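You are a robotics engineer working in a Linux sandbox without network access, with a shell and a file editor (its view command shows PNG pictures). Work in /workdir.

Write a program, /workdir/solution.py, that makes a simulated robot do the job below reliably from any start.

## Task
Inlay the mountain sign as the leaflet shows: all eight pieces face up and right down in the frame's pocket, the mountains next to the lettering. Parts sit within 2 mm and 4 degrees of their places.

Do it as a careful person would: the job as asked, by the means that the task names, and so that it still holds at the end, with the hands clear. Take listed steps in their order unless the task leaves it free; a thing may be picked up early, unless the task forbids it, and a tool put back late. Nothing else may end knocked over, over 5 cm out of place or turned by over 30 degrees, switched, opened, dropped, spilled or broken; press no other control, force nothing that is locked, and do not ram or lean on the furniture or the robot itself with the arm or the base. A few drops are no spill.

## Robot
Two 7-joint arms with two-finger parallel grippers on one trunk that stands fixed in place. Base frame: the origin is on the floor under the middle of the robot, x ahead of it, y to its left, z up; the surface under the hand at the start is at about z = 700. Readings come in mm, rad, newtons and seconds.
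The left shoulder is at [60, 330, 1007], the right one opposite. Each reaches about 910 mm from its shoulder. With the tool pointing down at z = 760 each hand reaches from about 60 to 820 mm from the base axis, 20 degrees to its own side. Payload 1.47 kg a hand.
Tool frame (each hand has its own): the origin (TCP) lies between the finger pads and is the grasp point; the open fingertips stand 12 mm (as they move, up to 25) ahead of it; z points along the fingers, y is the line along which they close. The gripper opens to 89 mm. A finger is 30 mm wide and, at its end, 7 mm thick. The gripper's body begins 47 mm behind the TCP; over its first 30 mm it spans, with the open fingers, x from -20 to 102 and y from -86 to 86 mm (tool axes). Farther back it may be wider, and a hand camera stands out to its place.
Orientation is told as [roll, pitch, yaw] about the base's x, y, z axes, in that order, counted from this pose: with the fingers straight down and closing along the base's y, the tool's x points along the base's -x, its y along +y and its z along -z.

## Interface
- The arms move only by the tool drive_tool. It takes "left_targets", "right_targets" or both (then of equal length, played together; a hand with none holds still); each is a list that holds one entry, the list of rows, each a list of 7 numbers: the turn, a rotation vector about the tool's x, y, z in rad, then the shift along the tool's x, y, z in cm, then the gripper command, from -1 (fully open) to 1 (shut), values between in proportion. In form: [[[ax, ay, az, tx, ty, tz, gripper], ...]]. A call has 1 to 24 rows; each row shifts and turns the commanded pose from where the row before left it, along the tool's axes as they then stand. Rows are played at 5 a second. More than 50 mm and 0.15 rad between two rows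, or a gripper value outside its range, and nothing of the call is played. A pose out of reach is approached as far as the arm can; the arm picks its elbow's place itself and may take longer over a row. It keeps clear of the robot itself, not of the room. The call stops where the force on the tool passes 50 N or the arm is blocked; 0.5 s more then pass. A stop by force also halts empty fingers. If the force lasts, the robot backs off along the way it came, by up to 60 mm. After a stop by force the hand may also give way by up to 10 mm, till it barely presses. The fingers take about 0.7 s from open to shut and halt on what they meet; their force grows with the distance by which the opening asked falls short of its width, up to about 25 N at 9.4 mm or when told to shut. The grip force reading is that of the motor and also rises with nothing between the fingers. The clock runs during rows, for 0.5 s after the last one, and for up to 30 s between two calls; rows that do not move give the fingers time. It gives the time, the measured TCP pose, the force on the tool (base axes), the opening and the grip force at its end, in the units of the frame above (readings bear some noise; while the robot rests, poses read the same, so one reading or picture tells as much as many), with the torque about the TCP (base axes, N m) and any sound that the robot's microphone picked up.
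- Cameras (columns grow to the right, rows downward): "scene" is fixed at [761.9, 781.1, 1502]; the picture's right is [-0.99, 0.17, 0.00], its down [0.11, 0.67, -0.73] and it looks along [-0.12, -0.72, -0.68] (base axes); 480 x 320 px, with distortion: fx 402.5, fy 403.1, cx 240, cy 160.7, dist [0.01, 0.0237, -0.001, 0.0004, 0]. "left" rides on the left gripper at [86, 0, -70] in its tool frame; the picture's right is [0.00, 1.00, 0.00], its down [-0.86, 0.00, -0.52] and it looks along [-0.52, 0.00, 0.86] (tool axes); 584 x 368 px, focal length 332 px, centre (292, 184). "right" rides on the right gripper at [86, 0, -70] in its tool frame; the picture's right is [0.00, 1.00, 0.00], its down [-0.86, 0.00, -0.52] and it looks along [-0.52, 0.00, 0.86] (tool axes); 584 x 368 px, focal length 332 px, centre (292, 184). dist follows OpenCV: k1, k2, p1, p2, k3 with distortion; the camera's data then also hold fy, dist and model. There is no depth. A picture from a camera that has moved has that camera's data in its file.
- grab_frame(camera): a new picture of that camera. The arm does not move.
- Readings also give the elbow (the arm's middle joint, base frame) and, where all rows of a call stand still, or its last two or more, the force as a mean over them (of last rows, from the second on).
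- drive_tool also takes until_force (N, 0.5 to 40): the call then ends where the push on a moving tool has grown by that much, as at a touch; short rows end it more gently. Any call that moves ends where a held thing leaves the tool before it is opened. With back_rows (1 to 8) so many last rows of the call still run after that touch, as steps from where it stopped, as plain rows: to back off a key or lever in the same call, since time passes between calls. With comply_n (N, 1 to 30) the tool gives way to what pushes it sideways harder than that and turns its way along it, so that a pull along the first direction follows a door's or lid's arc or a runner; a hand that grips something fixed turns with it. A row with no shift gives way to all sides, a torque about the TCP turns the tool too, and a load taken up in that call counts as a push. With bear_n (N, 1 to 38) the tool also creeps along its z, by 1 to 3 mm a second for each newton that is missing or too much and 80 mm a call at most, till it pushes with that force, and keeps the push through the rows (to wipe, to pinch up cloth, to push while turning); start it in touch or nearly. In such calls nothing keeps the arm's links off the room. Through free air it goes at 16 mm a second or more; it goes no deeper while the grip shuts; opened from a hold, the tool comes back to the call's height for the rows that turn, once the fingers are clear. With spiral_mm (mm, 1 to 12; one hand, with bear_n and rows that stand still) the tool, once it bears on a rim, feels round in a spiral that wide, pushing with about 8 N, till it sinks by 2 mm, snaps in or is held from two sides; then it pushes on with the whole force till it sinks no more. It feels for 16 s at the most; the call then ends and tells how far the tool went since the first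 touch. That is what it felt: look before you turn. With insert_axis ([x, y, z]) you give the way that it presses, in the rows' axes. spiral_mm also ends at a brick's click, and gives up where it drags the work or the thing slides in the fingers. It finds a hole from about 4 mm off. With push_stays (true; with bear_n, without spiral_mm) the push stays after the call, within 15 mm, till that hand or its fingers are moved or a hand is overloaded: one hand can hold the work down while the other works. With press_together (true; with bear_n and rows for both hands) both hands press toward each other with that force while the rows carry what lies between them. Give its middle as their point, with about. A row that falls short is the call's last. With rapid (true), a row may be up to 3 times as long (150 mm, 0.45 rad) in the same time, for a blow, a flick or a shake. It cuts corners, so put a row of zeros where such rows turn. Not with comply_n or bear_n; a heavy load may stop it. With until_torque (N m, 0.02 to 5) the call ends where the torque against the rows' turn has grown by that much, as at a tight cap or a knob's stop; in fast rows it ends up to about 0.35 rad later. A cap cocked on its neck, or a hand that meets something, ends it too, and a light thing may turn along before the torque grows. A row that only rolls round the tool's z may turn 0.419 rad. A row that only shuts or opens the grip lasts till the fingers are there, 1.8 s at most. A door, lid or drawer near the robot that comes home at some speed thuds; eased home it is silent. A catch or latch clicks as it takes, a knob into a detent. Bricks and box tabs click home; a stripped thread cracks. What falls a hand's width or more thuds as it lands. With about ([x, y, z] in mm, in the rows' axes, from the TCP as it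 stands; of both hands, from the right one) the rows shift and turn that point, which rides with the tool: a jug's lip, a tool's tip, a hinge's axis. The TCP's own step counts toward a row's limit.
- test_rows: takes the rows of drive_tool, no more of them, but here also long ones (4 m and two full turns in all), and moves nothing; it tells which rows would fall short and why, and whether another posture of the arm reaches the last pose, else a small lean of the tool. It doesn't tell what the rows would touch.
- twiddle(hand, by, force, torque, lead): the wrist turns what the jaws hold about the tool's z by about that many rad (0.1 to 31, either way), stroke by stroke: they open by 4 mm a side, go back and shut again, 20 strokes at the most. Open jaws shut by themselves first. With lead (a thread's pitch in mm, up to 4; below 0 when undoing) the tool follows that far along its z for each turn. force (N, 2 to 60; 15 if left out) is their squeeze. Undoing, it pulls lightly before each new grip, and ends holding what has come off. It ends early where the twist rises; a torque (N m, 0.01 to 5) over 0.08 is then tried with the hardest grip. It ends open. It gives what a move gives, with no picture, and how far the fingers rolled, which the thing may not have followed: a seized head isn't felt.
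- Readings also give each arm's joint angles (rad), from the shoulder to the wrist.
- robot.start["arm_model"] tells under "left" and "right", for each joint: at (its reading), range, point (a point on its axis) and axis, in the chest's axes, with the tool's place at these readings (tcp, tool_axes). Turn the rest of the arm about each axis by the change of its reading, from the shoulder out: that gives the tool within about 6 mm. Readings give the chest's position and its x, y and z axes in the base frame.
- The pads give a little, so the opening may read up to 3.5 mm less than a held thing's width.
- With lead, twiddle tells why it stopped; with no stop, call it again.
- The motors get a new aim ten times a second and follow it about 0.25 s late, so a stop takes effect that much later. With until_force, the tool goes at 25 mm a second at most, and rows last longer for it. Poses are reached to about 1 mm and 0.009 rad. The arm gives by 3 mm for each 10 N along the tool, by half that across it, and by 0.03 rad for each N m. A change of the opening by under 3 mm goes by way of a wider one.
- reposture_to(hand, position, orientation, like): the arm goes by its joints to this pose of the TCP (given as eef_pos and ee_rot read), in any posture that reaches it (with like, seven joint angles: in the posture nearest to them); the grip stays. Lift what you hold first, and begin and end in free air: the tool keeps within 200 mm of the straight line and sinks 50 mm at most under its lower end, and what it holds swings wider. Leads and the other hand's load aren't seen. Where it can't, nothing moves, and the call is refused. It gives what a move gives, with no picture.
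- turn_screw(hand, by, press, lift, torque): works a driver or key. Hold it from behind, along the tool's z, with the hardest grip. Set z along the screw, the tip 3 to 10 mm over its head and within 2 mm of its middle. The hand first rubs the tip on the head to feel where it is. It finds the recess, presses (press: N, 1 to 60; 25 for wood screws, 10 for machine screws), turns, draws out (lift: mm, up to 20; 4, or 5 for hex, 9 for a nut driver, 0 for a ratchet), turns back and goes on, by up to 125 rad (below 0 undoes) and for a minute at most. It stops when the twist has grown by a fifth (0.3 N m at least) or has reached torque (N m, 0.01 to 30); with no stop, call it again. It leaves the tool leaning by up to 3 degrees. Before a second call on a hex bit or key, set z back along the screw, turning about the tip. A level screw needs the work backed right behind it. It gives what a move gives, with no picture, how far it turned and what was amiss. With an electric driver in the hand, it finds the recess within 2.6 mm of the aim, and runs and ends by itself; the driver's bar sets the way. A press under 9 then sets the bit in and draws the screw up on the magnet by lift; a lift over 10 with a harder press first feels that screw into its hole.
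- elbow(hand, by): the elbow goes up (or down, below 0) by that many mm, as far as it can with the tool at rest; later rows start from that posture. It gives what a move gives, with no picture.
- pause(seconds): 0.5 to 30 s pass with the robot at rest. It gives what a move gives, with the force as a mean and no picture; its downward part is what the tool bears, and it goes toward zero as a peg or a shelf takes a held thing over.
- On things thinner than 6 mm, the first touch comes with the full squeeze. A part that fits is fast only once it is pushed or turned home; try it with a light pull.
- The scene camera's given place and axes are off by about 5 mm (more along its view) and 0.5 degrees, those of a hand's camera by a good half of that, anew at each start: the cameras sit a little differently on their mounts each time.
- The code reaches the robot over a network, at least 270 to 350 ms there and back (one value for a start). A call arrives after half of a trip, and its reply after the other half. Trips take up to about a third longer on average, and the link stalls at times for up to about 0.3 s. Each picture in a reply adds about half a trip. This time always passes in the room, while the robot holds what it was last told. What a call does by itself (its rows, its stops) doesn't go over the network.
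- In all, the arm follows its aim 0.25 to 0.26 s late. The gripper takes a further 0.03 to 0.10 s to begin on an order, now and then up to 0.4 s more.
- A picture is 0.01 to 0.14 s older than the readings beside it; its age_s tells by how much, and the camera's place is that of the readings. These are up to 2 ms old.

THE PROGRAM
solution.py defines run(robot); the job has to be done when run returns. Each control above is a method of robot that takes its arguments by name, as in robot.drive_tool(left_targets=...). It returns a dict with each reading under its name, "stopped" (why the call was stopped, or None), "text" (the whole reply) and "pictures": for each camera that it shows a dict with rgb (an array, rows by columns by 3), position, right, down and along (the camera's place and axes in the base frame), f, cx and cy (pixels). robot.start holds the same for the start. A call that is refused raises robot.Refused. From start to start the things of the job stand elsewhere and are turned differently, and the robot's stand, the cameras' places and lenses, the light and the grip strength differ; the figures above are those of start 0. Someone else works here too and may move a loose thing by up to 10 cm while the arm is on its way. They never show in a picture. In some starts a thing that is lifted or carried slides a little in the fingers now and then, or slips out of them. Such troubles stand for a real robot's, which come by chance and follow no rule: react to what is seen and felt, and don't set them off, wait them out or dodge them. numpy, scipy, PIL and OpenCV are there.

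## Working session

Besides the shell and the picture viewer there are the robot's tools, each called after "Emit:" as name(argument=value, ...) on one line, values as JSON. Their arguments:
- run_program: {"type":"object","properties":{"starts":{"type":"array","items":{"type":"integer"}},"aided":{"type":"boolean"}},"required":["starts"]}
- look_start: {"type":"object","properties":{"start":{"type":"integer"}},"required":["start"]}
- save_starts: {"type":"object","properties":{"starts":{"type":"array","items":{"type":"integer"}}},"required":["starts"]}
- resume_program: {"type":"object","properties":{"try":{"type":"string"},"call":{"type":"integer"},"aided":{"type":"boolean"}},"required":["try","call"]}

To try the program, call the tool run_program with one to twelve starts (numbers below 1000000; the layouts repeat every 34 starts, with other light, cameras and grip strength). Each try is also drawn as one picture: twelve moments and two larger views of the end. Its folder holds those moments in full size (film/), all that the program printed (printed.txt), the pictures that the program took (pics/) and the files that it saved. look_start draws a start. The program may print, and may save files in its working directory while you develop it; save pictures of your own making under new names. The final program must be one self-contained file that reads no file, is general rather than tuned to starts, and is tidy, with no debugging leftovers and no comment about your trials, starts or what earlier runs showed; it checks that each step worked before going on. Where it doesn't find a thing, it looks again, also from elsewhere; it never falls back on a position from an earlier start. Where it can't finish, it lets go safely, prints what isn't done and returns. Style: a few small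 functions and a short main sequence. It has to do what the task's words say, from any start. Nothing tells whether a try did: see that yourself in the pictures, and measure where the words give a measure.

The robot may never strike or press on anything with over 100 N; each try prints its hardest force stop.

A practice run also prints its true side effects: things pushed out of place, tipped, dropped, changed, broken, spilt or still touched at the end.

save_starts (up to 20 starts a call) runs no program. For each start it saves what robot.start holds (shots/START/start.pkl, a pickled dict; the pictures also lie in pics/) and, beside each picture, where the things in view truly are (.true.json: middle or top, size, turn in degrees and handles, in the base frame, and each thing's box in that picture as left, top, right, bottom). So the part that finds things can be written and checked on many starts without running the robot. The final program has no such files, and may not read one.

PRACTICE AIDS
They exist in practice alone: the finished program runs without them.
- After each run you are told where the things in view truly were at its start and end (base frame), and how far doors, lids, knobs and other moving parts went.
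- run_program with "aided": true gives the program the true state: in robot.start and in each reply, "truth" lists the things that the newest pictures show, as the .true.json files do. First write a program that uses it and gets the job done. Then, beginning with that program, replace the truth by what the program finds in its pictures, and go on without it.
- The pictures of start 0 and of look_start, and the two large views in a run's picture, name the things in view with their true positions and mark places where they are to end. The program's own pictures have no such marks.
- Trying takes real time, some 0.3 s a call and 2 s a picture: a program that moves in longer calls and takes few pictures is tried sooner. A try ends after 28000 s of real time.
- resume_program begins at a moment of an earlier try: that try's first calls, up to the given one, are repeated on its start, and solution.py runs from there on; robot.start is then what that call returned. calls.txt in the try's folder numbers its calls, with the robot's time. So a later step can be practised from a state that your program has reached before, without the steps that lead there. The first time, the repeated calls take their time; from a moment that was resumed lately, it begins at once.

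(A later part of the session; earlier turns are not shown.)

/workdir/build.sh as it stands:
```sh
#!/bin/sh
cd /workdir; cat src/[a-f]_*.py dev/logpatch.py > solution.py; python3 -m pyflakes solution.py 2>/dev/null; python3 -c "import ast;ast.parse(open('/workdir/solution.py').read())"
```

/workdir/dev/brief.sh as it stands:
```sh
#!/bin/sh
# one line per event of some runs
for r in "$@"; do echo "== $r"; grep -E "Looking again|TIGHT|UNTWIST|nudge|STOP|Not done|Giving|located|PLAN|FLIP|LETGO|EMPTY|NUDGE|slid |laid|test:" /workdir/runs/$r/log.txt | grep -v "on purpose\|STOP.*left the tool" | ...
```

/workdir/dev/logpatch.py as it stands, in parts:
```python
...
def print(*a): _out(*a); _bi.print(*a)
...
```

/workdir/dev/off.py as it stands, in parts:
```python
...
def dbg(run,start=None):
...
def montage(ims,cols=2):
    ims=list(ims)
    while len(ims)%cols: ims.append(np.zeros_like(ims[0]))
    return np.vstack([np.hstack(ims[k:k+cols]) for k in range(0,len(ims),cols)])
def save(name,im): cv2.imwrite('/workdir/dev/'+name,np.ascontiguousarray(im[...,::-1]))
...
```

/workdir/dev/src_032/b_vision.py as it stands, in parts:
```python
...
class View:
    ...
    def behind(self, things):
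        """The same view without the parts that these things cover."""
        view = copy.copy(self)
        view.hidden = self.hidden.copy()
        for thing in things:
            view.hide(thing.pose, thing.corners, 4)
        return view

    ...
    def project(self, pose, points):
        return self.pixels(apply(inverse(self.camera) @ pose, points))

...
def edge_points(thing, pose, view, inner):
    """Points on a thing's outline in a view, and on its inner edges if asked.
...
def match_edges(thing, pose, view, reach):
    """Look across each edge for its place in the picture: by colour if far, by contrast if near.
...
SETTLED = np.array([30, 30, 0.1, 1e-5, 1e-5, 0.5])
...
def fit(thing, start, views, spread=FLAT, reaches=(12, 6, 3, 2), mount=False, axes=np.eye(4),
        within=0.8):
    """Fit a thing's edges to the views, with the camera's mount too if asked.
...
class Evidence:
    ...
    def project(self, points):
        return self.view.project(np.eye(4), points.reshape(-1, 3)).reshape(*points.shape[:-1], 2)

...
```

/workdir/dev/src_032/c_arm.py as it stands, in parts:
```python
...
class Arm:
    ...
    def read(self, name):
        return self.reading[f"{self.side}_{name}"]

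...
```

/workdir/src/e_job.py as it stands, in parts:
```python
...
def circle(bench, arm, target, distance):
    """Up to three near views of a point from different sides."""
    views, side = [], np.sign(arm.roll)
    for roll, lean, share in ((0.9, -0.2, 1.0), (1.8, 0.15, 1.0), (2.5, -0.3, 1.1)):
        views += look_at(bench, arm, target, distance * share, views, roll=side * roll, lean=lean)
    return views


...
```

```bash
cd /workdir && head -14 runs/036_start73/log.txt | cut -c1-170; dev/brief.sh 036_start73 | tr '|' '\n' | cut -c1-150; grep -n -B8 -A10 "frame is not where" runs/036_start73/log.txt | cut -c1-170
```

```text
[2 0s] frame [0.00 0.00 0.00 0.00 0.00] <372.6 929.4 700.0 yaw -135.2 tilt 0.0,0.0>
[2 0s] UNTWIST right [3.06 -1.11 -2.06 1.38 -1.00 1.25 3.06] 0.48
[9 168s]   at left <392.3 107.9 1040.9 az 15.4 z 0.00,0.00> stretch 428 roll 2.28/2.32 q [ 0.4 -0.3  0.2  2.1  0.   1.3 -2.3]
[10 168s] frame [0.63 0.00] <614.1 -7.8 699.2 yaw -145.1 tilt 0.0,0.0>
[11 172s]   at left <311.8 345.7 1039.4 az 49.7 z 0.00,0.00> stretch 330 roll 2.34/2.24 q [ 0.1 -0.8 -0.1  2.5 -0.1  1.5 -2.2]
[14 175s] frame [0.82 0.00 0.00] <610.9 -5.3 699.3 yaw -144.8 tilt 0.0,-0.0>
[17 181s]   at right <612.1 -305.4 1029.1 az 90.3 z -0.00,-0.29> stretch 552 roll 1.79/1.81 q [ 0.1  0.3  0.1  1.5 -0.3  1.4  1.8]
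[26 192s]   at right <411.4 -305.9 1031.3 az 60.1 z 0.22,0.38> stretch 333 roll 1.78/1.83 q [ 0.  -0.6 -0.2  2.5  0.4  1.1  1.8]
[35 202s]   at right <511.2 -103.9 1028.1 az 89.7 z 0.00,0.68> stretch 436 roll 1.39/1.37 q [ 0.3 -0.  -0.2  2.1  0.8  1.1  1.4]
[44 212s]   at right <511.1 -305.7 1028.4 az 120.3 z -0.34,0.59> stretch 538 roll 0.80/0.72 q [ 0.1  0.3 -0.4  1.6  0.6  1.8  0.7]
[53 224s]   at right <511.5 -5.9 1032.3 az 179.9 z 0.30,0.00> stretch 488 roll 0.79/0.80 q [ 0.5  0.1  0.2  1.8 -0.2  1.   0.8]
[62 237s]   at right <409.5 94.6 1032.0 az -30.1 z 0.59,-0.33> stretch 522 roll -1.25/-1.19 q [ 0.9  0.3  0.4  1.7 -0.8  1.4 -1.2]
[71 247s]   at right <612.5 -5.7 1030.5 az -0.0 z 0.44,0.00> stretch 528 roll -2.38/-2.33 q [ 0.4  0.3  0.2  1.6 -0.4  0.9 -2.3]
[78 253s] frame [0.00 0.00 0.00 0.00 0.80 0.00 0.00 0.00 0.00 0.00 0.89 0.00 0.00 0.00 0.29 0.00 0.00] <615.0 -10.7 699.7 yaw -144.9 tilt 0.0,0.0>
== 036_start73
[2 0s] UNTWIST right [3.06 -1.11 -2.06 1.38 -1.00 1.25 3.06] 0.48
[90 PLAN M1 right 0.98 39.70 57.70 slot
!!: the frame is not where it was.
laid <-1.3 -1.2 0.3
[120 loc M1 2.86 0.90 699.3 yaw -144.8 tilt -0.0,-0.0>
[130 PLAN M1 left 0.70 39.70 57.70 slot
[158 PLAN M2 left 0.00 39.70 57.70 slot
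[185 PLAN M3 left 0.00 39.70 57.70 slot
[213 PLAN M4 left 3.04 48.70 66.70 table 699.2 tilt 0.0,0.0>
laid <-0.3 0.6 -0.2
[231 PLAN M4 left 0.00 39.70 57.70 slot
[257 PLAN S1 left 0.52 39.70 57.70 slot
[281 PLAN S2 left 0.20 39.70 57.70 slot
[310 PLAN S3 left 0.00 39.70 57.70 slot
!!: the S3 slipped out of the fingers.
[336 loc S3 2.94 0.82 699.3 yaw -117.1 tilt -0.0,0.0>
[336 PLAN S3 left 0.00 39.70 57.70 slot
[361 PLAN S4 left 0.00 39.70 57.70 slot
!!: the S4 slipped out of the fingers.
[388 loc S4 3.06 0.91 699.3 yaw -141.8 tilt -0.0,-0.0>
[388 PLAN S4 left 0.00 39.70 57.70 slot


32-[98 338s]   gentle 2.00 3.50
33-[99 340s] gripped 39.70 39.70 <-0.3 0.4 -0.0 yaw 0.0 tilt -0.3,-0.2> [0.20 0.60 0.10]
34-[101 342s]   watch brown mountain piece 1 0.62 <-0.9 1.2 0.1 yaw -0.0 tilt 0.0,0.2>
35-[101 342s]   slid? 0.85 1.87 <-0.7 2.7 -0.5 yaw 0.1 tilt -0.1,1.2>
36-[102 346s]   at right <647.1 46.6 791.2 az -55.2 z 0.08,-0.11> stretch 621 roll -1.51/-1.49 q [ 0.6  1.   0.   1.  -0.2  1.1 -1.5]
37-[103 346s]   watch brown mountain piece 1 0.69 <0.0 0.3 0.0 yaw 0.0 tilt 0.0,0.3>
38-[103 346s]   slid? 0.90 1.21 <0.2 1.3 -0.5 yaw 0.1 tilt 0.0,0.9>
39-[103 346s]   track frame [0.34 0.48] <-17.5 1.6 0.1 yaw -0.8 tilt 0.0,-0.0>
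40:Looking again: the frame is not where it was.
41-[104 350s]   at right <453.3 -47.6 774.2 az -55.1 z 0.07,-0.10> stretch 410 roll -1.36/-1.33 q [ 0.6  0.4  0.   2.2 -0.2  0.6 -1.3]
42-[106 356s] laid <-1.3 -1.2 0.3 yaw 0.0 tilt -0.1,0.4>
43-[108 360s]   at right <451.9 -41.9 803.9 az -55.0 z 0.07,-0.10> stretch 415 roll -1.36/-1.33 q [ 0.6  0.3  0.1  2.2 -0.2  0.7 -1.3]
44-[110 364s]   at right <562.6 87.0 955.4 az -60.3 z 0.00,0.01> stretch 607 roll -1.40/-1.36 q [ 0.6  0.7  0.1  1.1 -0.1  1.3 -1.4]
45-[111 364s] frame [0.96 0.00 0.00 0.00] <616.0 21.1 699.3 yaw -145.6 tilt 0.0,-0.0>
46-[113 369s]   at right <468.9 -37.3 898.3 az -104.6 z 0.05,0.19> stretch 411 roll -0.87/-0.87 q [ 0.5  0.1  0.1  2.2  0.2  0.7 -0.9]
47-[116 373s]   at right <389.4 -16.4 880.7 az -30.3 z 0.13,-0.07> stretch 389 roll -1.67/-1.65 q [ 0.6  0.   0.2  2.3 -0.2  0.8 -1.7]
48-[120 377s]     rank 2.86 2.86 2.85 2.85
49-[120 377s] located brown mountain piece 1 2.86 0.90 <461.1 -58.0 699.3 yaw -144.8 tilt -0.0,-0.0> <229.8 -7.0 -13.0 yaw 0.9 tilt -0.0,0.0>
50-[120 377s] found brown mountain piece 3 0.88 <462.3 58.9 699.3 yaw -134.0 tilt -0.0,0.0>
```

```bash
cd /workdir && ./build.sh && cp -r src dev/src_036 && echo ok
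```

```text
ok
```

Emit:
run_program(starts=[73,77,78,79,80,81,82,83,84,85,86,87])

```text
start 73: the program ran to its end; ended at 956 s after 498 calls; force stops 0; side effects: none; picture: runs/037_start73/film.png
truly, at the start (base frame, mm): maple sign frame middle [614.0, -8.0, 710.0], turned -145.0 degrees; brown mountain piece middle [565.0, -171.0, 712.0], turned -133.0 degrees; blue sky piece middle [398.0, 27.0, 709.0], turned 66.0 degrees; red mountain piece middle [595.0, 207.0, 712.0], turned -131.0 degrees; blue sky piece middle [651.0, 271.0, 709.0], turned -90.0 degrees; brown mountain piece middle [466.0, 56.0, 712.0], turned -134.0 degrees; blue sky piece middle [709.0, 137.0, 709.0], turned -121.0 degrees; red mountain piece middle [835.0, 31.0, 712.0], turned -134.0 degrees; blue sky piece middle [509.0, 139.0, 709.0], turned -148.0 degrees
truly, at the end (base frame, mm): maple sign frame middle [666.0, -15.0, 710.0], turned -145.0 degrees; brown mountain piece middle [712.0, 25.0, 725.0], turned -145.0 degrees; blue sky piece middle [730.0, -1.0, 722.0], turned -145.0 degrees; red mountain piece middle [679.0, 2.0, 725.0], turned -145.0 degrees; blue sky piece middle [701.0, -30.0, 722.0], turned -145.0 degrees; brown mountain piece middle [644.0, -17.0, 725.0], turned -145.0 degrees; blue sky piece middle [669.0, -52.0, 722.0], turned -145.0 degrees; red mountain piece middle [612.0, -40.0, 725.0], turned -145.0 degrees; blue sky piece middle [631.0, -68.0, 722.0], turned -145.0 degrees
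truly, parts that move: sanding disc turns from 0 (shut) to 360 (open) degrees: 0 at the start, 0 to 0 on the way, 0 at the end
Looking again: the frame does not feel as high as it looks.
Looking again: the brown mountain piece 1 has to be found first.
Looking again: the brown mountain piece 1 slipped out of the fingers.

start 77: the program ran to its end; ended at 735 s after 394 calls; force stops 0; side effects: none; picture: runs/037_start77/film.png
truly, at the start (base frame, mm): maple sign frame middle [627.0, -25.0, 710.0], turned -145.0 degrees; brown mountain piece middle [458.0, -79.0, 712.0], turned -127.0 degrees; blue sky piece middle [387.0, 15.0, 709.0], turned -143.0 degrees; red mountain piece middle [617.0, 215.0, 712.0], turned -133.0 degrees; blue sky piece middle [678.0, 284.0, 709.0], turned -119.0 degrees; brown mountain piece middle [468.0, 82.0, 712.0], turned -125.0 degrees; blue sky piece middle [702.0, 166.0, 709.0], turned -148.0 degrees; red mountain piece middle [789.0, 73.0, 712.0], turned -104.0 degrees; blue sky piece middle [563.0, 161.0, 709.0], turned -134.0 degrees
truly, at the end (base frame, mm): maple sign frame middle [627.0, -24.0, 710.0], turned -145.0 degrees; brown mountain piece middle [673.0, 16.0, 725.0], turned -145.0 degrees; blue sky piece middle [691.0, -11.0, 722.0], turned -145.0 degrees; red mountain piece middle [640.0, -7.0, 725.0], turned -145.0 degrees; blue sky piece middle [662.0, -39.0, 722.0], turned -145.0 degrees; brown mountain piece middle [604.0, -27.0, 725.0], turned -145.0 degrees; blue sky piece middle [629.0, -62.0, 722.0], turned -145.0 degrees; red mountain piece middle [572.0, -50.0, 725.0], turned -145.0 degrees; blue sky piece middle [592.0, -79.0, 722.0], turned -145.0 degrees
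truly, parts that move: sanding disc turns from 0 (shut) to 360 (open) degrees: 0 at the start, 0 to 0 on the way, 0 at the end
Looking again: the red mountain piece 4 is not where it was.
Looking again: the blue sky piece 4 slipped out of the fingers.

start 78: the program ran to its end; ended at 1240 s after 642 calls; force stops 0; side effects: none; picture: runs/037_start78/film.png
truly, at the start (base frame, mm): maple sign frame middle [662.0, 327.0, 710.0], turned -96.0 degrees; brown mountain piece middle [676.0, 178.0, 712.0], turned -88.0 degrees; blue sky piece middle [492.0, 213.0, 709.0], turned 71.0 degrees; red mountain piece middle [461.0, 495.0, 712.0], turned -92.0 degrees; blue sky piece middle [552.0, 484.0, 709.0], turned -72.0 degrees; brown mountain piece middle [508.0, 313.0, 712.0], turned -83.0 degrees; blue sky piece middle [642.0, 495.0, 709.0], turned -107.0 degrees; red mountain piece middle [763.0, 486.0, 712.0], turned -75.0 degrees; blue sky piece middle [485.0, 387.0, 709.0], turned -76.0 degrees; cast cap lifter middle [573.0, 631.0, 711.0], turned -76.0 degrees
truly, at the end (base frame, mm): maple sign frame middle [688.0, 337.0, 710.0], turned -94.0 degrees; brown mountain piece middle [687.0, 398.0, 725.0], turned -94.0 degrees; blue sky piece middle [719.0, 396.0, 722.0], turned -94.0 degrees; red mountain piece middle [684.0, 358.0, 725.0], turned -94.0 degrees; blue sky piece middle [723.0, 354.0, 722.0], turned -94.0 degrees; brown mountain piece middle [677.0, 318.0, 725.0], turned -94.0 degrees; blue sky piece middle [719.0, 315.0, 722.0], turned -94.0 degrees; red mountain piece middle [674.0, 278.0, 725.0], turned -94.0 degrees; blue sky piece middle [452.0, 496.0, 709.0], turned -155.0 degrees; wax tin lid middle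 [175.0, -695.0, 863.0], turned -80.0 degrees; wax tin middle [175.0, -695.0, 848.0], turned -80.0 degrees
truly, parts that move: sanding disc turns from 0 (shut) to 360 (open) degrees: 0 at the start, 0 to 0 on the way, 0 at the end
Looking again: the frame is not where it was.
Looking again: the frame is not where it was.
Looking again: the frame is not where it was.
Looking again: the frame is not where it was.
Looking again: the frame is not where it was.
Looking again: the frame is not where it was.
Looking again: the blue sky piece 4 slipped out of the fingers.
Looking again: the blue sky piece 4 slipped out of the fingers.
Looking again: the frame is not where it was.
Looking again: the frame is not where it was.
Looking again: the frame is not where it was.
Giving up: too many tries.
Not done: the blue sky piece 4 is not inlaid.

start 79: the program ran to its end; ended at 772 s after 403 calls; force stops 0; side effects: none; picture: runs/037_start79/film.png
truly, at the start (base frame, mm): maple sign frame middle [676.0, -134.0, 710.0], turned -132.0 degrees; brown mountain piece middle [536.0, -224.0, 712.0], turned -137.0 degrees; blue sky piece middle [471.0, -125.0, 709.0], turned -119.0 degrees; red mountain piece middle [654.0, 84.0, 712.0], turned -139.0 degrees; blue sky piece middle [703.0, 174.0, 709.0], turned -118.0 degrees; brown mountain piece middle [526.0, -8.0, 712.0], turned -121.0 degrees; blue sky piece middle [740.0, 11.0, 709.0], turned -118.0 degrees; red mountain piece middle [814.0, -66.0, 712.0], turned -136.0 degrees; blue sky piece middle [611.0, 5.0, 709.0], turned -127.0 degrees
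truly, at the end (base frame, mm): maple sign frame middle [677.0, -133.0, 710.0], turned -132.0 degrees; brown mountain piece middle [712.0, -84.0, 725.0], turned -132.0 degrees; blue sky piece middle [736.0, -106.0, 722.0], turned -132.0 degrees; red mountain piece middle [686.0, -114.0, 725.0], turned -132.0 degrees; blue sky piece middle [714.0, -140.0, 722.0], turned -132.0 degrees; brown mountain piece middle [656.0, -141.0, 725.0], turned -132.0 degrees; blue sky piece middle [687.0, -170.0, 722.0], turned -132.0 degrees; red mountain piece middle [629.0, -170.0, 725.0], turned -132.0 degrees; blue sky piece middle [654.0, -194.0, 722.0], turned -132.0 degrees

start 80: the program ran to its end; ended at 787 s after 399 calls; force stops 0; side effects: none; picture: runs/037_start80/film.png
truly, at the start (base frame, mm): maple sign frame middle [630.0, -165.0, 710.0], turned -129.0 degrees; brown mountain piece middle [475.0, -225.0, 712.0], turned -147.0 degrees; blue sky piece middle [412.0, -136.0, 709.0], turned -154.0 degrees; red mountain piece middle [649.0, 62.0, 712.0], turned -132.0 degrees; blue sky piece middle [711.0, 170.0, 709.0], turned -122.0 degrees; brown mountain piece middle [492.0, -56.0, 712.0], turned -143.0 degrees; blue sky piece middle [735.0, -21.0, 709.0], turned -62.0 degrees; red mountain piece middle [820.0, -119.0, 712.0], turned -104.0 degrees; blue sky piece middle [561.0, -10.0, 709.0], turned -177.0 degrees; cast cap lifter middle [780.0, 112.0, 711.0], turned -121.0 degrees; cast cap lifter middle [872.0, 175.0, 711.0], turned -133.0 degrees
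truly, at the end (base frame, mm): maple sign frame middle [630.0, -164.0, 710.0], turned -129.0 degrees; brown mountain piece middle [663.0, -113.0, 725.0], turned -129.0 degrees; blue sky piece middle [688.0, -134.0, 722.0], turned -129.0 degrees; red mountain piece middle [638.0, -144.0, 725.0], turned -129.0 degrees; blue sky piece middle [669.0, -169.0, 722.0], turned -129.0 degrees; brown mountain piece middle [610.0, -172.0, 725.0], turned -129.0 degrees; blue sky piece middle [643.0, -199.0, 722.0], turned -129.0 degrees; red mountain piece middle [585.0, -203.0, 725.0], turned -129.0 degrees; blue sky piece middle [611.0, -225.0, 722.0], turned -129.0 degrees
truly, parts that move: sanding disc turns from 0 (shut) to 360 (open) degrees: 0 at the start, 0 to 0 on the way, 0 at the end
Looking again: the brown mountain piece 1 has to be found first.
Looking again: the red mountain piece 4 has to be found first.
Looking again: the blue sky piece 1 is not where it was.

start 81: the program ran to its end; ended at 767 s after 407 calls; force stops 0; side effects: none; picture: runs/037_start81/film.png
truly, at the start (base frame, mm): maple sign frame middle [666.0, -126.0, 710.0], turned -140.0 degrees; brown mountain piece middle [519.0, -204.0, 712.0], turned -154.0 degrees; blue sky piece middle [429.0, -137.0, 709.0], turned -88.0 degrees; red mountain piece middle [633.0, 114.0, 712.0], turned -142.0 degrees; blue sky piece middle [702.0, 202.0, 709.0], turned -120.0 degrees; brown mountain piece middle [473.0, -36.0, 712.0], turned -116.0 degrees; blue sky piece middle [705.0, 55.0, 709.0], turned -145.0 degrees; red mountain piece middle [810.0, -15.0, 712.0], turned -118.0 degrees; blue sky piece middle [526.0, 24.0, 709.0], turned -138.0 degrees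; cast cap lifter middle [816.0, 147.0, 711.0], turned -121.0 degrees
truly, at the end (base frame, mm): maple sign frame middle [665.0, -124.0, 710.0], turned -139.0 degrees; brown mountain piece middle [707.0, -80.0, 725.0], turned -139.0 degrees; blue sky piece middle [727.0, -104.0, 722.0], turned -139.0 degrees; red mountain piece middle [676.0, -106.0, 725.0], turned -139.0 degrees; blue sky piece middle [701.0, -135.0, 722.0], turned -139.0 degrees; brown mountain piece middle [644.0, -129.0, 725.0], turned -139.0 degrees; blue sky piece middle [671.0, -161.0, 722.0], turned -140.0 degrees; red mountain piece middle [613.0, -154.0, 725.0], turned -139.0 degrees; blue sky piece middle [636.0, -181.0, 722.0], turned -140.0 degrees

start 82: the program ran to its end; ended at 708 s after 363 calls; force stops 0; side effects: none; picture: runs/037_start82/film.png
truly, at the start (base frame, mm): maple sign frame middle [594.0, -129.0, 710.0], turned -137.0 degrees; brown mountain piece middle [467.0, -228.0, 712.0], turned -34.0 degrees; blue sky piece middle [381.0, -117.0, 709.0], turned -71.0 degrees; red mountain piece middle [593.0, 100.0, 712.0], turned -140.0 degrees; blue sky piece middle [622.0, 158.0, 709.0], turned -130.0 degrees; brown mountain piece middle [449.0, -39.0, 712.0], turned -136.0 degrees; blue sky piece middle [675.0, 68.0, 709.0], turned -60.0 degrees; red mountain piece middle [731.0, -19.0, 712.0], turned -144.0 degrees; blue sky piece middle [502.0, 0.0, 709.0], turned -131.0 degrees; cast cap lifter middle [745.0, 147.0, 711.0], turned -121.0 degrees; cast cap lifter middle [837.0, 210.0, 711.0], turned -133.0 degrees; cast cap lifter middle [900.0, 302.0, 711.0], turned -145.0 degrees; leaflet middle [981.0, 117.0, 833.0],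 turned -133.0 degrees
truly, at the end (base frame, mm): maple sign frame middle [594.0, -128.0, 710.0], turned -137.0 degrees; brown mountain piece middle [634.0, -82.0, 725.0], turned -137.0 degrees; blue sky piece middle [655.0, -105.0, 722.0], turned -137.0 degrees; red mountain piece middle [605.0, -109.0, 725.0], turned -137.0 degrees; blue sky piece middle [631.0, -137.0, 722.0], turned -137.0 degrees; brown mountain piece middle [573.0, -133.0, 725.0], turned -137.0 degrees; blue sky piece middle [601.0, -164.0, 722.0], turned -137.0 degrees; red mountain piece middle [544.0, -160.0, 725.0], turned -137.0 degrees; blue sky piece middle [567.0, -185.0, 722.0], turned -137.0 degrees
Looking again: the brown mountain piece 1 has to be found first.

start 83: the program ran to its end; ended at 614 s after 322 calls; force stops 0; side effects: none; picture: runs/037_start83/film.png
truly, at the start (base frame, mm): maple sign frame middle [589.0, -93.0, 710.0], turned -134.0 degrees; brown mountain piece middle [495.0, -245.0, 712.0], turned -154.0 degrees; blue sky piece middle [411.0, -138.0, 709.0], turned -140.0 degrees; red mountain piece middle [574.0, 116.0, 712.0], turned -153.0 degrees; blue sky piece middle [629.0, 164.0, 709.0], turned -125.0 degrees; brown mountain piece middle [455.0, 5.0, 712.0], turned -161.0 degrees; blue sky piece middle [690.0, 60.0, 709.0], turned -163.0 degrees; red mountain piece middle [734.0, -25.0, 712.0], turned -131.0 degrees; blue sky piece middle [521.0, 52.0, 709.0], turned -153.0 degrees
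truly, at the end (base frame, mm): maple sign frame middle [589.0, -92.0, 710.0], turned -134.0 degrees; brown mountain piece middle [626.0, -44.0, 725.0], turned -134.0 degrees; blue sky piece middle [649.0, -65.0, 722.0], turned -134.0 degrees; red mountain piece middle [599.0, -73.0, 725.0], turned -134.0 degrees; blue sky piece middle [627.0, -99.0, 722.0], turned -134.0 degrees; brown mountain piece middle [568.0, -99.0, 725.0], turned -134.0 degrees; blue sky piece middle [600.0, -128.0, 722.0], turned -134.0 degrees; red mountain piece middle [541.0, -127.0, 725.0], turned -134.0 degrees; blue sky piece middle [566.0, -152.0, 722.0], turned -134.0 degrees

start 84: the program ran to its end; ended at 707 s after 364 calls; force stops 0; side effects: none; picture: runs/037_start84/film.png
truly, at the start (base frame, mm): maple sign frame middle [637.0, -174.0, 710.0], turned -134.0 degrees; brown mountain piece middle [535.0, -290.0, 712.0], turned -135.0 degrees; blue sky piece middle [445.0, -202.0, 709.0], turned 2.0 degrees; red mountain piece middle [583.0, 75.0, 712.0], turned -149.0 degrees; blue sky piece middle [688.0, 162.0, 709.0], turned -158.0 degrees; brown mountain piece middle [471.0, -70.0, 712.0], turned -134.0 degrees; blue sky piece middle [689.0, 20.0, 709.0], turned -130.0 degrees; red mountain piece middle [798.0, -108.0, 712.0], turned -132.0 degrees; blue sky piece middle [514.0, 11.0, 709.0], turned -138.0 degrees; cast cap lifter middle [780.0, 112.0, 711.0], turned -121.0 degrees
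truly, at the end (base frame, mm): maple sign frame middle [636.0, -173.0, 710.0], turned -134.0 degrees; brown mountain piece middle [674.0, -125.0, 725.0], turned -134.0 degrees; blue sky piece middle [697.0, -147.0, 722.0], turned -134.0 degrees; red mountain piece middle [646.0, -153.0, 725.0], turned -134.0 degrees; blue sky piece middle [673.0, -180.0, 722.0], turned -134.0 degrees; brown mountain piece middle [615.0, -180.0, 725.0], turned -134.0 degrees; blue sky piece middle [646.0, -209.0, 722.0], turned -134.0 degrees; red mountain piece middle [587.0, -208.0, 725.0], turned -134.0 degrees; blue sky piece middle [612.0, -232.0, 722.0], turned -134.0 degrees
Looking again: the brown mountain piece 1 has to be found first.
Looking again: the blue sky piece 1 has to be found first.

start 85: the program ran to its end; ended at 1032 s after 503 calls; force stops 0; side effects: none; picture: runs/037_start85/film.png
truly, at the start (base frame, mm): maple sign frame middle [647.0, -112.0, 710.0], turned -133.0 degrees; brown mountain piece middle [560.0, -246.0, 712.0], turned -108.0 degrees; blue sky piece middle [455.0, -144.0, 709.0], turned -110.0 degrees; red mountain piece middle [631.0, 91.0, 712.0], turned -145.0 degrees; blue sky piece middle [717.0, 187.0, 709.0], turned -114.0 degrees; brown mountain piece middle [477.0, -29.0, 712.0], turned -121.0 degrees; blue sky piece middle [763.0, 18.0, 709.0], turned -132.0 degrees; red mountain piece middle [851.0, -50.0, 712.0], turned -146.0 degrees; blue sky piece middle [562.0, 0.0, 709.0], turned -146.0 degrees
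truly, at the end (base frame, mm): maple sign frame middle [647.0, -111.0, 710.0], turned -133.0 degrees; brown mountain piece middle [684.0, -63.0, 725.0], turned -133.0 degrees; blue sky piece middle [707.0, -84.0, 722.0], turned -133.0 degrees; red mountain piece middle [657.0, -92.0, 725.0], turned -133.0 degrees; blue sky piece middle [685.0, -118.0, 722.0], turned -133.0 degrees; brown mountain piece middle [626.0, -119.0, 725.0], turned -133.0 degrees; blue sky piece middle [658.0, -147.0, 722.0], turned -133.0 degrees; red mountain piece middle [599.0, -148.0, 725.0], turned -133.0 degrees; blue sky piece middle [625.0, -171.0, 722.0], turned -133.0 degrees
Looking again: the brown mountain piece 1 slipped out of the fingers.
Looking again: the brown mountain piece 1 slipped out of the fingers.
Looking again: the red mountain piece 2 slipped out of the fingers.
Looking again: the red mountain piece 2 slipped out of the fingers.
Looking again: the red mountain piece 2 slipped out of the fingers.
Looking again: the red mountain piece 2 is not seen to be right home.

start 86: the program ran to its end; ended at 814 s after 406 calls; force stops 0; side effects: none; picture: runs/037_start86/film.png
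truly, at the start (base frame, mm): maple sign frame middle [667.0, -61.0, 710.0], turned -119.0 degrees; brown mountain piece middle [526.0, -154.0, 712.0], turned -133.0 degrees; blue sky piece middle [452.0, -35.0, 709.0], turned 120.0 degrees; red mountain piece middle [637.0, 192.0, 712.0], turned -128.0 degrees; blue sky piece middle [743.0, 278.0, 709.0], turned -125.0 degrees; brown mountain piece middle [524.0, 30.0, 712.0], turned -145.0 degrees; blue sky piece middle [743.0, 108.0, 709.0], turned -135.0 degrees; red mountain piece middle [819.0, 35.0, 712.0], turned -109.0 degrees; blue sky piece middle [594.0, 127.0, 709.0], turned -166.0 degrees
truly, at the end (base frame, mm): maple sign frame middle [666.0, -62.0, 710.0], turned -118.0 degrees; brown mountain piece middle [689.0, -6.0, 725.0], turned -118.0 degrees; blue sky piece middle [717.0, -21.0, 722.0], turned -118.0 degrees; red mountain piece middle [670.0, -40.0, 725.0], turned -118.0 degrees; blue sky piece middle [704.0, -59.0, 722.0], turned -118.0 degrees; brown mountain piece middle [648.0, -74.0, 725.0], turned -118.0 degrees; blue sky piece middle [685.0, -94.0, 722.0], turned -118.0 degrees; red mountain piece middle [629.0, -109.0, 725.0], turned -118.0 degrees; blue sky piece middle [658.0, -125.0, 722.0], turned -118.0 degrees
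Looking again: the red mountain piece 4 slipped out of the fingers.

start 87: the program ran to its end; ended at 762 s after 387 calls; force stops 0; side effects: none; picture: runs/037_start87/film.png
truly, at the start (base frame, mm): maple sign frame middle [588.0, -105.0, 710.0], turned -132.0 degrees; brown mountain piece middle [507.0, -255.0, 712.0], turned -16.0 degrees; blue sky piece middle [357.0, -103.0, 709.0], turned -154.0 degrees; red mountain piece middle [571.0, 109.0, 712.0], turned -155.0 degrees; blue sky piece middle [662.0, 199.0, 709.0], turned 70.0 degrees; brown mountain piece middle [424.0, -42.0, 712.0], turned -150.0 degrees; blue sky piece middle [703.0, 20.0, 709.0], turned -86.0 degrees; red mountain piece middle [757.0, -60.0, 712.0], turned -132.0 degrees; blue sky piece middle [493.0, 20.0, 709.0], turned -125.0 degrees; cast cap lifter middle [745.0, 147.0, 711.0], turned -121.0 degrees; cast cap lifter middle [837.0, 210.0, 711.0], turned -133.0 degrees
truly, at the end (base frame, mm): maple sign frame middle [585.0, -103.0, 710.0], turned -131.0 degrees; brown mountain piece middle [620.0, -53.0, 725.0], turned -131.0 degrees; blue sky piece middle [644.0, -74.0, 722.0], turned -131.0 degrees; red mountain piece middle [594.0, -83.0, 725.0], turned -131.0 degrees; blue sky piece middle [623.0, -108.0, 722.0], turned -131.0 degrees; brown mountain piece middle [565.0, -111.0, 725.0], turned -131.0 degrees; blue sky piece middle [597.0, -138.0, 722.0], turned -131.0 degrees; red mountain piece middle [539.0, -141.0, 725.0], turned -131.0 degrees; blue sky piece middle [565.0, -164.0, 722.0], turned -131.0 degrees
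Looking again: the brown mountain piece 1 has to be found first.
```

```bash
cd /workdir && grep -n "track frame\|PLAN\|Looking\|\] frame" runs/037_start78/log.txt | cut -c1-150 | sed -E 's/(blue|brown|red) (sky|mountain) piece /\2/' | tail -75; cat dev/t24.py
```

```text
1:[2 0s] frame [0.72 0.00 0.00 0.00 0.74 0.00 0.00 0.00 0.00] <664.0 328.6 699.1 yaw -95.9 tilt -0.0,0.0>
11:[72 91s] frame [0.66 0.00 0.00 0.95 0.00 0.00 0.91 0.00 0.00 0.92 0.00 0.00] <660.3 327.5 699.4 yaw -96.0 tilt 0.0,-0.0>
25:[84 140s] PLAN mountain1 left 1.07 50.67 68.67 <-1.8 -10.9 36.1 az 46.4 z 0.06,0.06> <586.4 186.9 699.3 yaw -96.0 tilt 0.0,0.0>
33:[101 204s] PLAN mountain1 left 0.00 39.70 57.70 <-2.6 -9.9 42.6 az -90.0 z 0.00,0.00> None
43:[114 226s]   track frame [0.22 0.22] <-0.9 1.2 -0.0 yaw 2.5 tilt 0.0,0.0>
44:Looking again: the frame is not where it was.
48:[123 247s] frame [0.93 0.00 0.00 0.00 0.00] <690.2 337.5 699.3 yaw -94.3 tilt -0.0,-0.0>
56:[132 259s] PLAN mountain1 left 0.00 39.70 57.70 <-2.6 -9.9 42.6 az -90.0 z 0.00,0.00> None
66:[143 296s]   track frame [1.00] <-0.2 0.5 -0.0 yaw 0.0 tilt 0.0,-0.0>
68:[146 300s]   track frame [1.00] <-0.0 0.1 -0.0 yaw -0.1 tilt 0.0,0.0>
73:[156 318s] PLAN mountain2 left 0.00 39.70 57.70 <1.5 0.0 42.6 az -90.0 z 0.00,0.00> None
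84:[168 338s]   track frame [1.00] <0.2 -0.2 0.1 yaw 0.0 tilt 0.0,-0.0>
87:[174 345s]   track frame [0.97] <-0.3 -0.1 -0.2 yaw 0.0 tilt -0.0,-0.0>
92:[183 363s] PLAN mountain3 left 0.00 39.70 57.70 <-1.2 0.0 42.6 az -90.0 z 0.00,0.00> None
103:[197 383s]   track frame [1.00] <0.1 -0.0 -0.0 yaw -0.0 tilt 0.0,-0.0>
106:[201 389s]   track frame [0.99] <0.2 0.1 0.0 yaw 0.1 tilt 0.0,-0.0>
111:[210 407s] PLAN mountain4 left 0.20 39.70 46.70 <2.5 -9.6 43.6 az -90.0 z -0.00,0.07> None
120:[224 428s]   track frame [1.00] <-0.2 0.1 -0.0 yaw -0.1 tilt 0.0,-0.0>
122:[230 435s]   track frame [1.00] <-0.1 0.2 -0.0 yaw 0.1 tilt -0.0,0.0>
127:[238 453s] PLAN sky1 left 0.06 39.70 57.70 <2.7 -1.6 30.6 az 90.0 z 0.00,-0.00> <454.4 486.9 699.2 yaw -94.2 tilt 0.0,0.0>
138:[257 491s] PLAN sky1 left 0.25 39.70 57.70 <2.7 15.4 36.6 az -90.0 z 0.00,0.00> None
149:[272 517s]   track frame [0.88] <0.9 -0.9 0.0 yaw 0.3 tilt 0.0,0.0>
152:[277 523s]   track frame [0.80] <0.1 0.4 0.0 yaw 0.3 tilt 0.0,-0.0>
157:[285 540s] PLAN sky2 left 0.13 39.70 57.70 <-2.1 11.3 36.6 az -90.0 z 0.00,0.00> None
168:[299 561s]   track frame [0.86] <-0.3 -0.1 0.0 yaw -0.3 tilt 0.0,0.0>
171:[303 566s]   track frame [0.70 0.59] <0.1 -0.5 -0.0 yaw -0.0 tilt 0.0,-0.0>
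176:[313 585s] PLAN sky3 left 0.20 39.70 57.70 <1.3 4.0 37.6 az -90.0 z -0.00,0.07> None
187:[327 606s]   track frame [0.81] <-0.6 0.1 0.0 yaw 0.1 tilt -0.0,-0.0>
189:[331 612s]   track frame [0.77 0.75] <0.3 0.2 -0.0 yaw 0.1 tilt 0.0,-0.0>
194:[336 620s]   track frame [0.85] <0.0 -0.5 0.0 yaw -0.2 tilt -0.0,0.0>
196:[339 624s]   track frame [0.76 0.42] <0.3 -0.1 0.0 yaw 0.0 tilt -0.0,0.0>
201:[350 644s] PLAN sky4 left 1.14 39.70 57.70 <-2.1 9.5 36.6 az -90.0 z 0.00,0.00> None
212:[364 665s]   track frame [0.61 0.40] <-0.2 -1.5 -0.0 yaw -0.3 tilt 0.0,0.0>
215:[370 672s]   track frame [0.38 0.39] <-1.6 -1.1 -0.0 yaw -0.9 tilt 0.0,-0.0>
216:Looking again: the frame is not where it was.
221:[379 693s] frame [0.75 0.75 0.48 0.00] <688.4 337.4 699.4 yaw -94.5 tilt 0.0,-0.0>
226:[388 706s] PLAN sky4 left 0.93 39.70 57.70 <-2.1 8.6 37.6 az -90.0 z -0.00,0.07> None
236:[400 739s]   track frame [0.74 0.74] <-0.3 -0.2 0.0 yaw 0.2 tilt -0.0,-0.0>
239:[403 743s]   track frame [0.42 0.43] <0.1 0.1 0.0 yaw -0.1 tilt 0.0,-0.0>
240:Looking again: the frame is not where it was.
244:[412 764s] frame [0.76 0.76 0.47 0.00] <688.3 337.9 699.4 yaw -94.5 tilt -0.0,-0.0>
249:[421 776s] PLAN sky4 left 0.89 39.70 57.70 <-2.1 8.6 37.6 az -90.0 z -0.00,0.07> None
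259:[433 809s]   track frame [0.66 0.58] <0.4 0.0 -0.0 yaw 0.4 tilt -0.0,-0.0>
261:[436 813s]   track frame [0.50 0.30] <0.4 -0.6 0.0 yaw -0.7 tilt 0.0,-0.0>
262:Looking again: the frame is not where it was.
266:[445 834s] frame [0.75 0.75 0.47 0.00] <688.5 337.2 699.4 yaw -94.5 tilt -0.0,-0.0>
271:[454 847s] PLAN sky4 left 0.95 39.70 57.70 <-2.1 8.6 37.6 az -90.0 z -0.00,0.07> None
282:[468 882s]   track frame [0.59 0.59] <-0.6 -0.4 0.0 yaw 0.3 tilt -0.0,-0.0>
284:[471 887s]   track frame [0.44 0.30] <-0.1 -0.5 -0.0 yaw -0.5 tilt -0.0,0.0>
285:Looking again: the frame is not where it was.
290:[480 908s] frame [0.76 0.76 0.00 0.00] <688.2 337.6 699.4 yaw -94.6 tilt -0.0,-0.0>
295:[489 920s] PLAN sky4 left 0.93 39.70 57.70 <-2.1 8.6 37.6 az -90.0 z -0.00,0.07> None
304:[501 951s]   track frame [0.66 0.59] <0.3 0.3 0.0 yaw 0.5 tilt -0.0,-0.0>
307:[504 955s]   track frame [0.48 0.57] <-7.0 -9.1 0.0 yaw -6.0 tilt 0.0,0.0>
308:Looking again: the frame is not where it was.
311:Looking again: the sky4 slipped out of the fingers.
313:[510 970s] frame [0.76 0.76 0.47 0.00] <688.3 337.2 699.4 yaw -94.5 tilt -0.0,-0.0>
318:[519 982s] PLAN sky4 left 0.94 39.70 57.70 <-2.1 8.6 37.6 az -90.0 z -0.00,0.07> None
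328:Looking again: the sky4 slipped out of the fingers.
330:[533 1018s] frame [0.75 0.75 0.45 0.00] <688.3 337.5 699.4 yaw -94.6 tilt -0.0,-0.0>
335:[542 1030s] PLAN sky4 left 0.88 39.70 57.70 <-2.1 7.6 38.5 az -90.0 z -0.00,0.14> None
346:[557 1066s]   track frame [0.76 0.54] <-0.1 0.0 -0.0 yaw 0.2 tilt -0.0,-0.0>
348:[562 1072s]   track frame [0.46 0.43] <-0.5 -0.5 0.0 yaw -0.1 tilt 0.0,-0.0>
349:Looking again: the frame is not where it was.
353:[571 1093s] frame [0.82 0.82 0.47 0.00] <688.3 337.3 699.4 yaw -94.5 tilt 0.0,-0.0>
358:[580 1107s] PLAN sky4 left 0.89 39.70 57.70 <-2.1 7.6 38.5 az -90.0 z -0.00,0.14> None
368:[593 1139s]   track frame [0.78 0.81] <-0.7 -0.1 -0.0 yaw -0.0 tilt 0.0,-0.0>
370:[599 1146s]   track frame [0.58 0.36] <0.5 0.2 -0.0 yaw 0.2 tilt -0.0,-0.0>
371:Looking again: the frame is not where it was.
376:[608 1167s] frame [0.81 0.35 0.00] <688.5 337.6 699.4 yaw -94.5 tilt -0.0,-0.0>
381:[617 1182s] PLAN sky4 left 0.88 39.70 57.70 <-2.1 7.6 38.5 az -90.0 z -0.00,0.14> None
391:[629 1212s]   track frame [0.69 0.53] <-0.1 -0.3 -0.0 yaw 0.3 tilt -0.0,-0.0>
394:[635 1220s]   track frame [0.46 0.50] <0.2 -0.3 0.0 yaw -0.2 tilt -0.0,0.0>
395:Looking again: the frame is not where it was.
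exec(open('/workdir/dev/off.py').read())
b,V,d=dbg(sys.argv[1])
lo,hi=int(sys.argv[2]),int(sys.argv[3])
ims=[]
for v in V:
    if lo<=v.n<=hi:
        im=np.ascontiguousarray(v.rgb.astype(np.uint8)); cv2.putText(im,str(v.n),(5,20),0,.7,(255,0,255),2); ims.append(im)
save('x.png',montage(ims[:9],3))
```

```bash
cd /workdir && cat dev/draw.py; sed -n '/^def solve/,/^def stencil/p' src/b_vision.py; cat > dev/t27.py <<'E'
exec(open('/workdir/dev/off.py').read())
b,V,d=dbg(sys.argv[1])
want=list(map(int,sys.argv[2:]))
T=d['tracks']; ims=[]
by={p.name:p for p in b.pieces}
for k,(vi,name,pose,res) in enumerate(T):
    if name!='frame' or V[vi].n not in want: continue
    piece=by[T[k-1][1]]; piece.pose=T[k-1][3]
    inl=b.pieces[:b.pieces.index(piece)]
    for p in inl: p.pose=pose@p.slot
    v=V[vi].behind([piece,*inl])
    p2,s=fit(b.frame,pose,[v],SETTLED,(4,3,2),within=1.3)
    im=v.rgb.copy(); im[v.hidden>0]*=0.6
    im=cv2.resize(im.astype(np.uint8),None,fx=1.5,fy=1.5)
    pts,_,_=edge_points(b.frame,p2,v,True)
    for q in v.project(p2,pts): cv2.circle(im,tuple(np.round((q+.5)*1.5-.5).astype(int)),2,(255,0,0),-1)
    P,px,nn,n=match_edges(b.frame,p2,v,2)
    r=((v.project(p2,P)-px)*nn).sum(1)
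    for q,e in zip(px,r): cv2.circle(im,tuple(np.round((q+.5)*1.5-.5).astype(int)),1,(0,255,0) if abs(e)<1.3 else (255,255,0),-1)
    print(V[vi].n,s,n,len(P),np.round(r,1))
    ims.append(im)
save('x.png',montage(ims,2))
E
python3 dev/t27.py 037_start78 364 370 403 504
```

```text
def maskim(v):
    m=v.masks;o=v.rgb*0.25
    for k,c in (('maple',(200,200,100)),('blue',(0,100,255)),('red',(255,0,0)),('brown',(0,200,0))): o[m[k]>0]=c
    return o.astype(np.uint8)
def overlay(v,items,s=2,base=None):
    im=cv2.resize((v.rgb if base is None else base).astype(np.uint8),None,fx=s,fy=s,interpolation=cv2.INTER_CUBIC)
    for t,p,c in items:
        pts,_,_=edge_points(t,p,v,True)
        for u in v.project(p,pts):
            if v.shows(u[None])[0]: cv2.circle(im,tuple(np.round((u+.5)*s-.5).astype(int)),1,c,-1)
    return im
def matchim(v,t,p,reach=3,s=3,base=None):
    im=cv2.resize(((v.rgb/255)**.7*255 if base is None else base).astype(np.uint8),None,fx=s,fy=s,interpolation=cv2.INTER_CUBIC)
    P,_,_=edge_points(t,p,v,reach<4)
    for u in v.project(p,P): cv2.circle(im,tuple(np.round((u+.5)*s-.5).astype(int)),2,(0,120,255) if v.shows(u[None],5)[0] else (90,90,90),-1)
    pts,pix,n,N=match_edges(t,p,v,reach)
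    r=((pix-v.project(p,pts))*n).sum(1)
    for u,e in zip(pix,r): cv2.circle(im,tuple(np.round((u+.5)*s-.5).astype(int)),2,(0,255,0) if abs(e)<.8 else (255,0,255),-1)
    return im
def solve(residuals, x, spread, scale):
    """Robust Gauss-Newton steps from x, held back by the spread expected of each unknown."""
    stiffness = np.diag(1 / np.square(spread))
    for softness in (4, 2, 1, 1):
        now = residuals(x)
        slope = np.array([residuals(x + 1e-4 * e) - now for e in np.eye(len(x))]).T / 1e-4
        weight = 1 / (1 + (now / (scale * softness)) ** 2) ** 2 / (2 * scale) ** 2
        x = x - np.linalg.solve((slope.T * weight) @ slope + stiffness,
                                (slope.T * weight) @ now + stiffness @ x)
    return x


FLAT = np.array([30, 30, 1e-3, 1e-5, 1e-5, 0.5])       # spreads: may only slide and turn
LEVEL = np.array([30, 30, 2, 1e-5, 1e-5, 0.5])         # may also lie higher or lower
SETTLED = np.array([30, 30, 0.1, 1e-5, 1e-5, 0.5])
FREE = np.array([30, 30, 20, 0.4, 0.4, 0.5])
MOUNT = np.array([3, 3, 3, 0.007, 0.007, 0.007])


def fit(thing, start, views, spread=FLAT, reaches=(12, 6, 3, 2), mount=False, axes=np.eye(4),
        within=0.8):
    """Fit a thing's edges to the views, with the camera's mount too if asked.

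    The spreads count along the given axes, which ride with the thing. Returns the pose and
    the share of the edge points that lie within so many pixels of an edge in the pictures.
    """
    arm, spread = views[0].arm, np.r_[spread, MOUNT] if mount else spread
    x = np.zeros(len(spread))

    def place(x):
        if mount:
            arm.mount = arm.given_mount @ twist(x[6:])
        return start @ axes @ twist(x[:6]) @ inverse(axes)

    def residuals(x):
        pose = place(x)
        return np.concatenate([((view.project(pose, points) - pixels) * normal).sum(1)
                               for view, (points, pixels, normal, _) in zip(views, matches)])

    for reach in reaches:
        matches = [match_edges(thing, place(x), view, reach) for view in views]
        x = solve(residuals, x, spread, reach / 4)
    return place(x), (np.abs(residuals(x)) < within).sum() / max(12, sum(m[3] for m in matches))


def stencil(thing, pose, view):
364 0.6052631578947368 38 29 [ 0.  -0.1  0.   0.2 -2.  -2.  -0.3  2.   0.3  2.   2.   0.   0.2  0.3  0.3 -0.2 -0.2 -0.1 -0.   0.4 -2.   0.1  0.1 -0.5  0.6 -1.3 -1.5  1.   0.4]
370 0.375 24 11 [-1.5 -0.4  0.5 -2.   1.5  0.5 -0.3  1.5 -1.5 -0.8  0. ]
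403 0.4230769230769231 26 16 [-0.1  1.  -2.  -2.  -0.   2.   2.  -0.3 -0.   0.   0.1  0.2  0.  -0.1 -0.1  2. ]
504 0.48148148148148145 27 14 [ 2.   2.   0.   1.9  0.9 -2.   0.8 -0.2  0.5  0.4  0.  -0.2 -0.5 -0.5]
```

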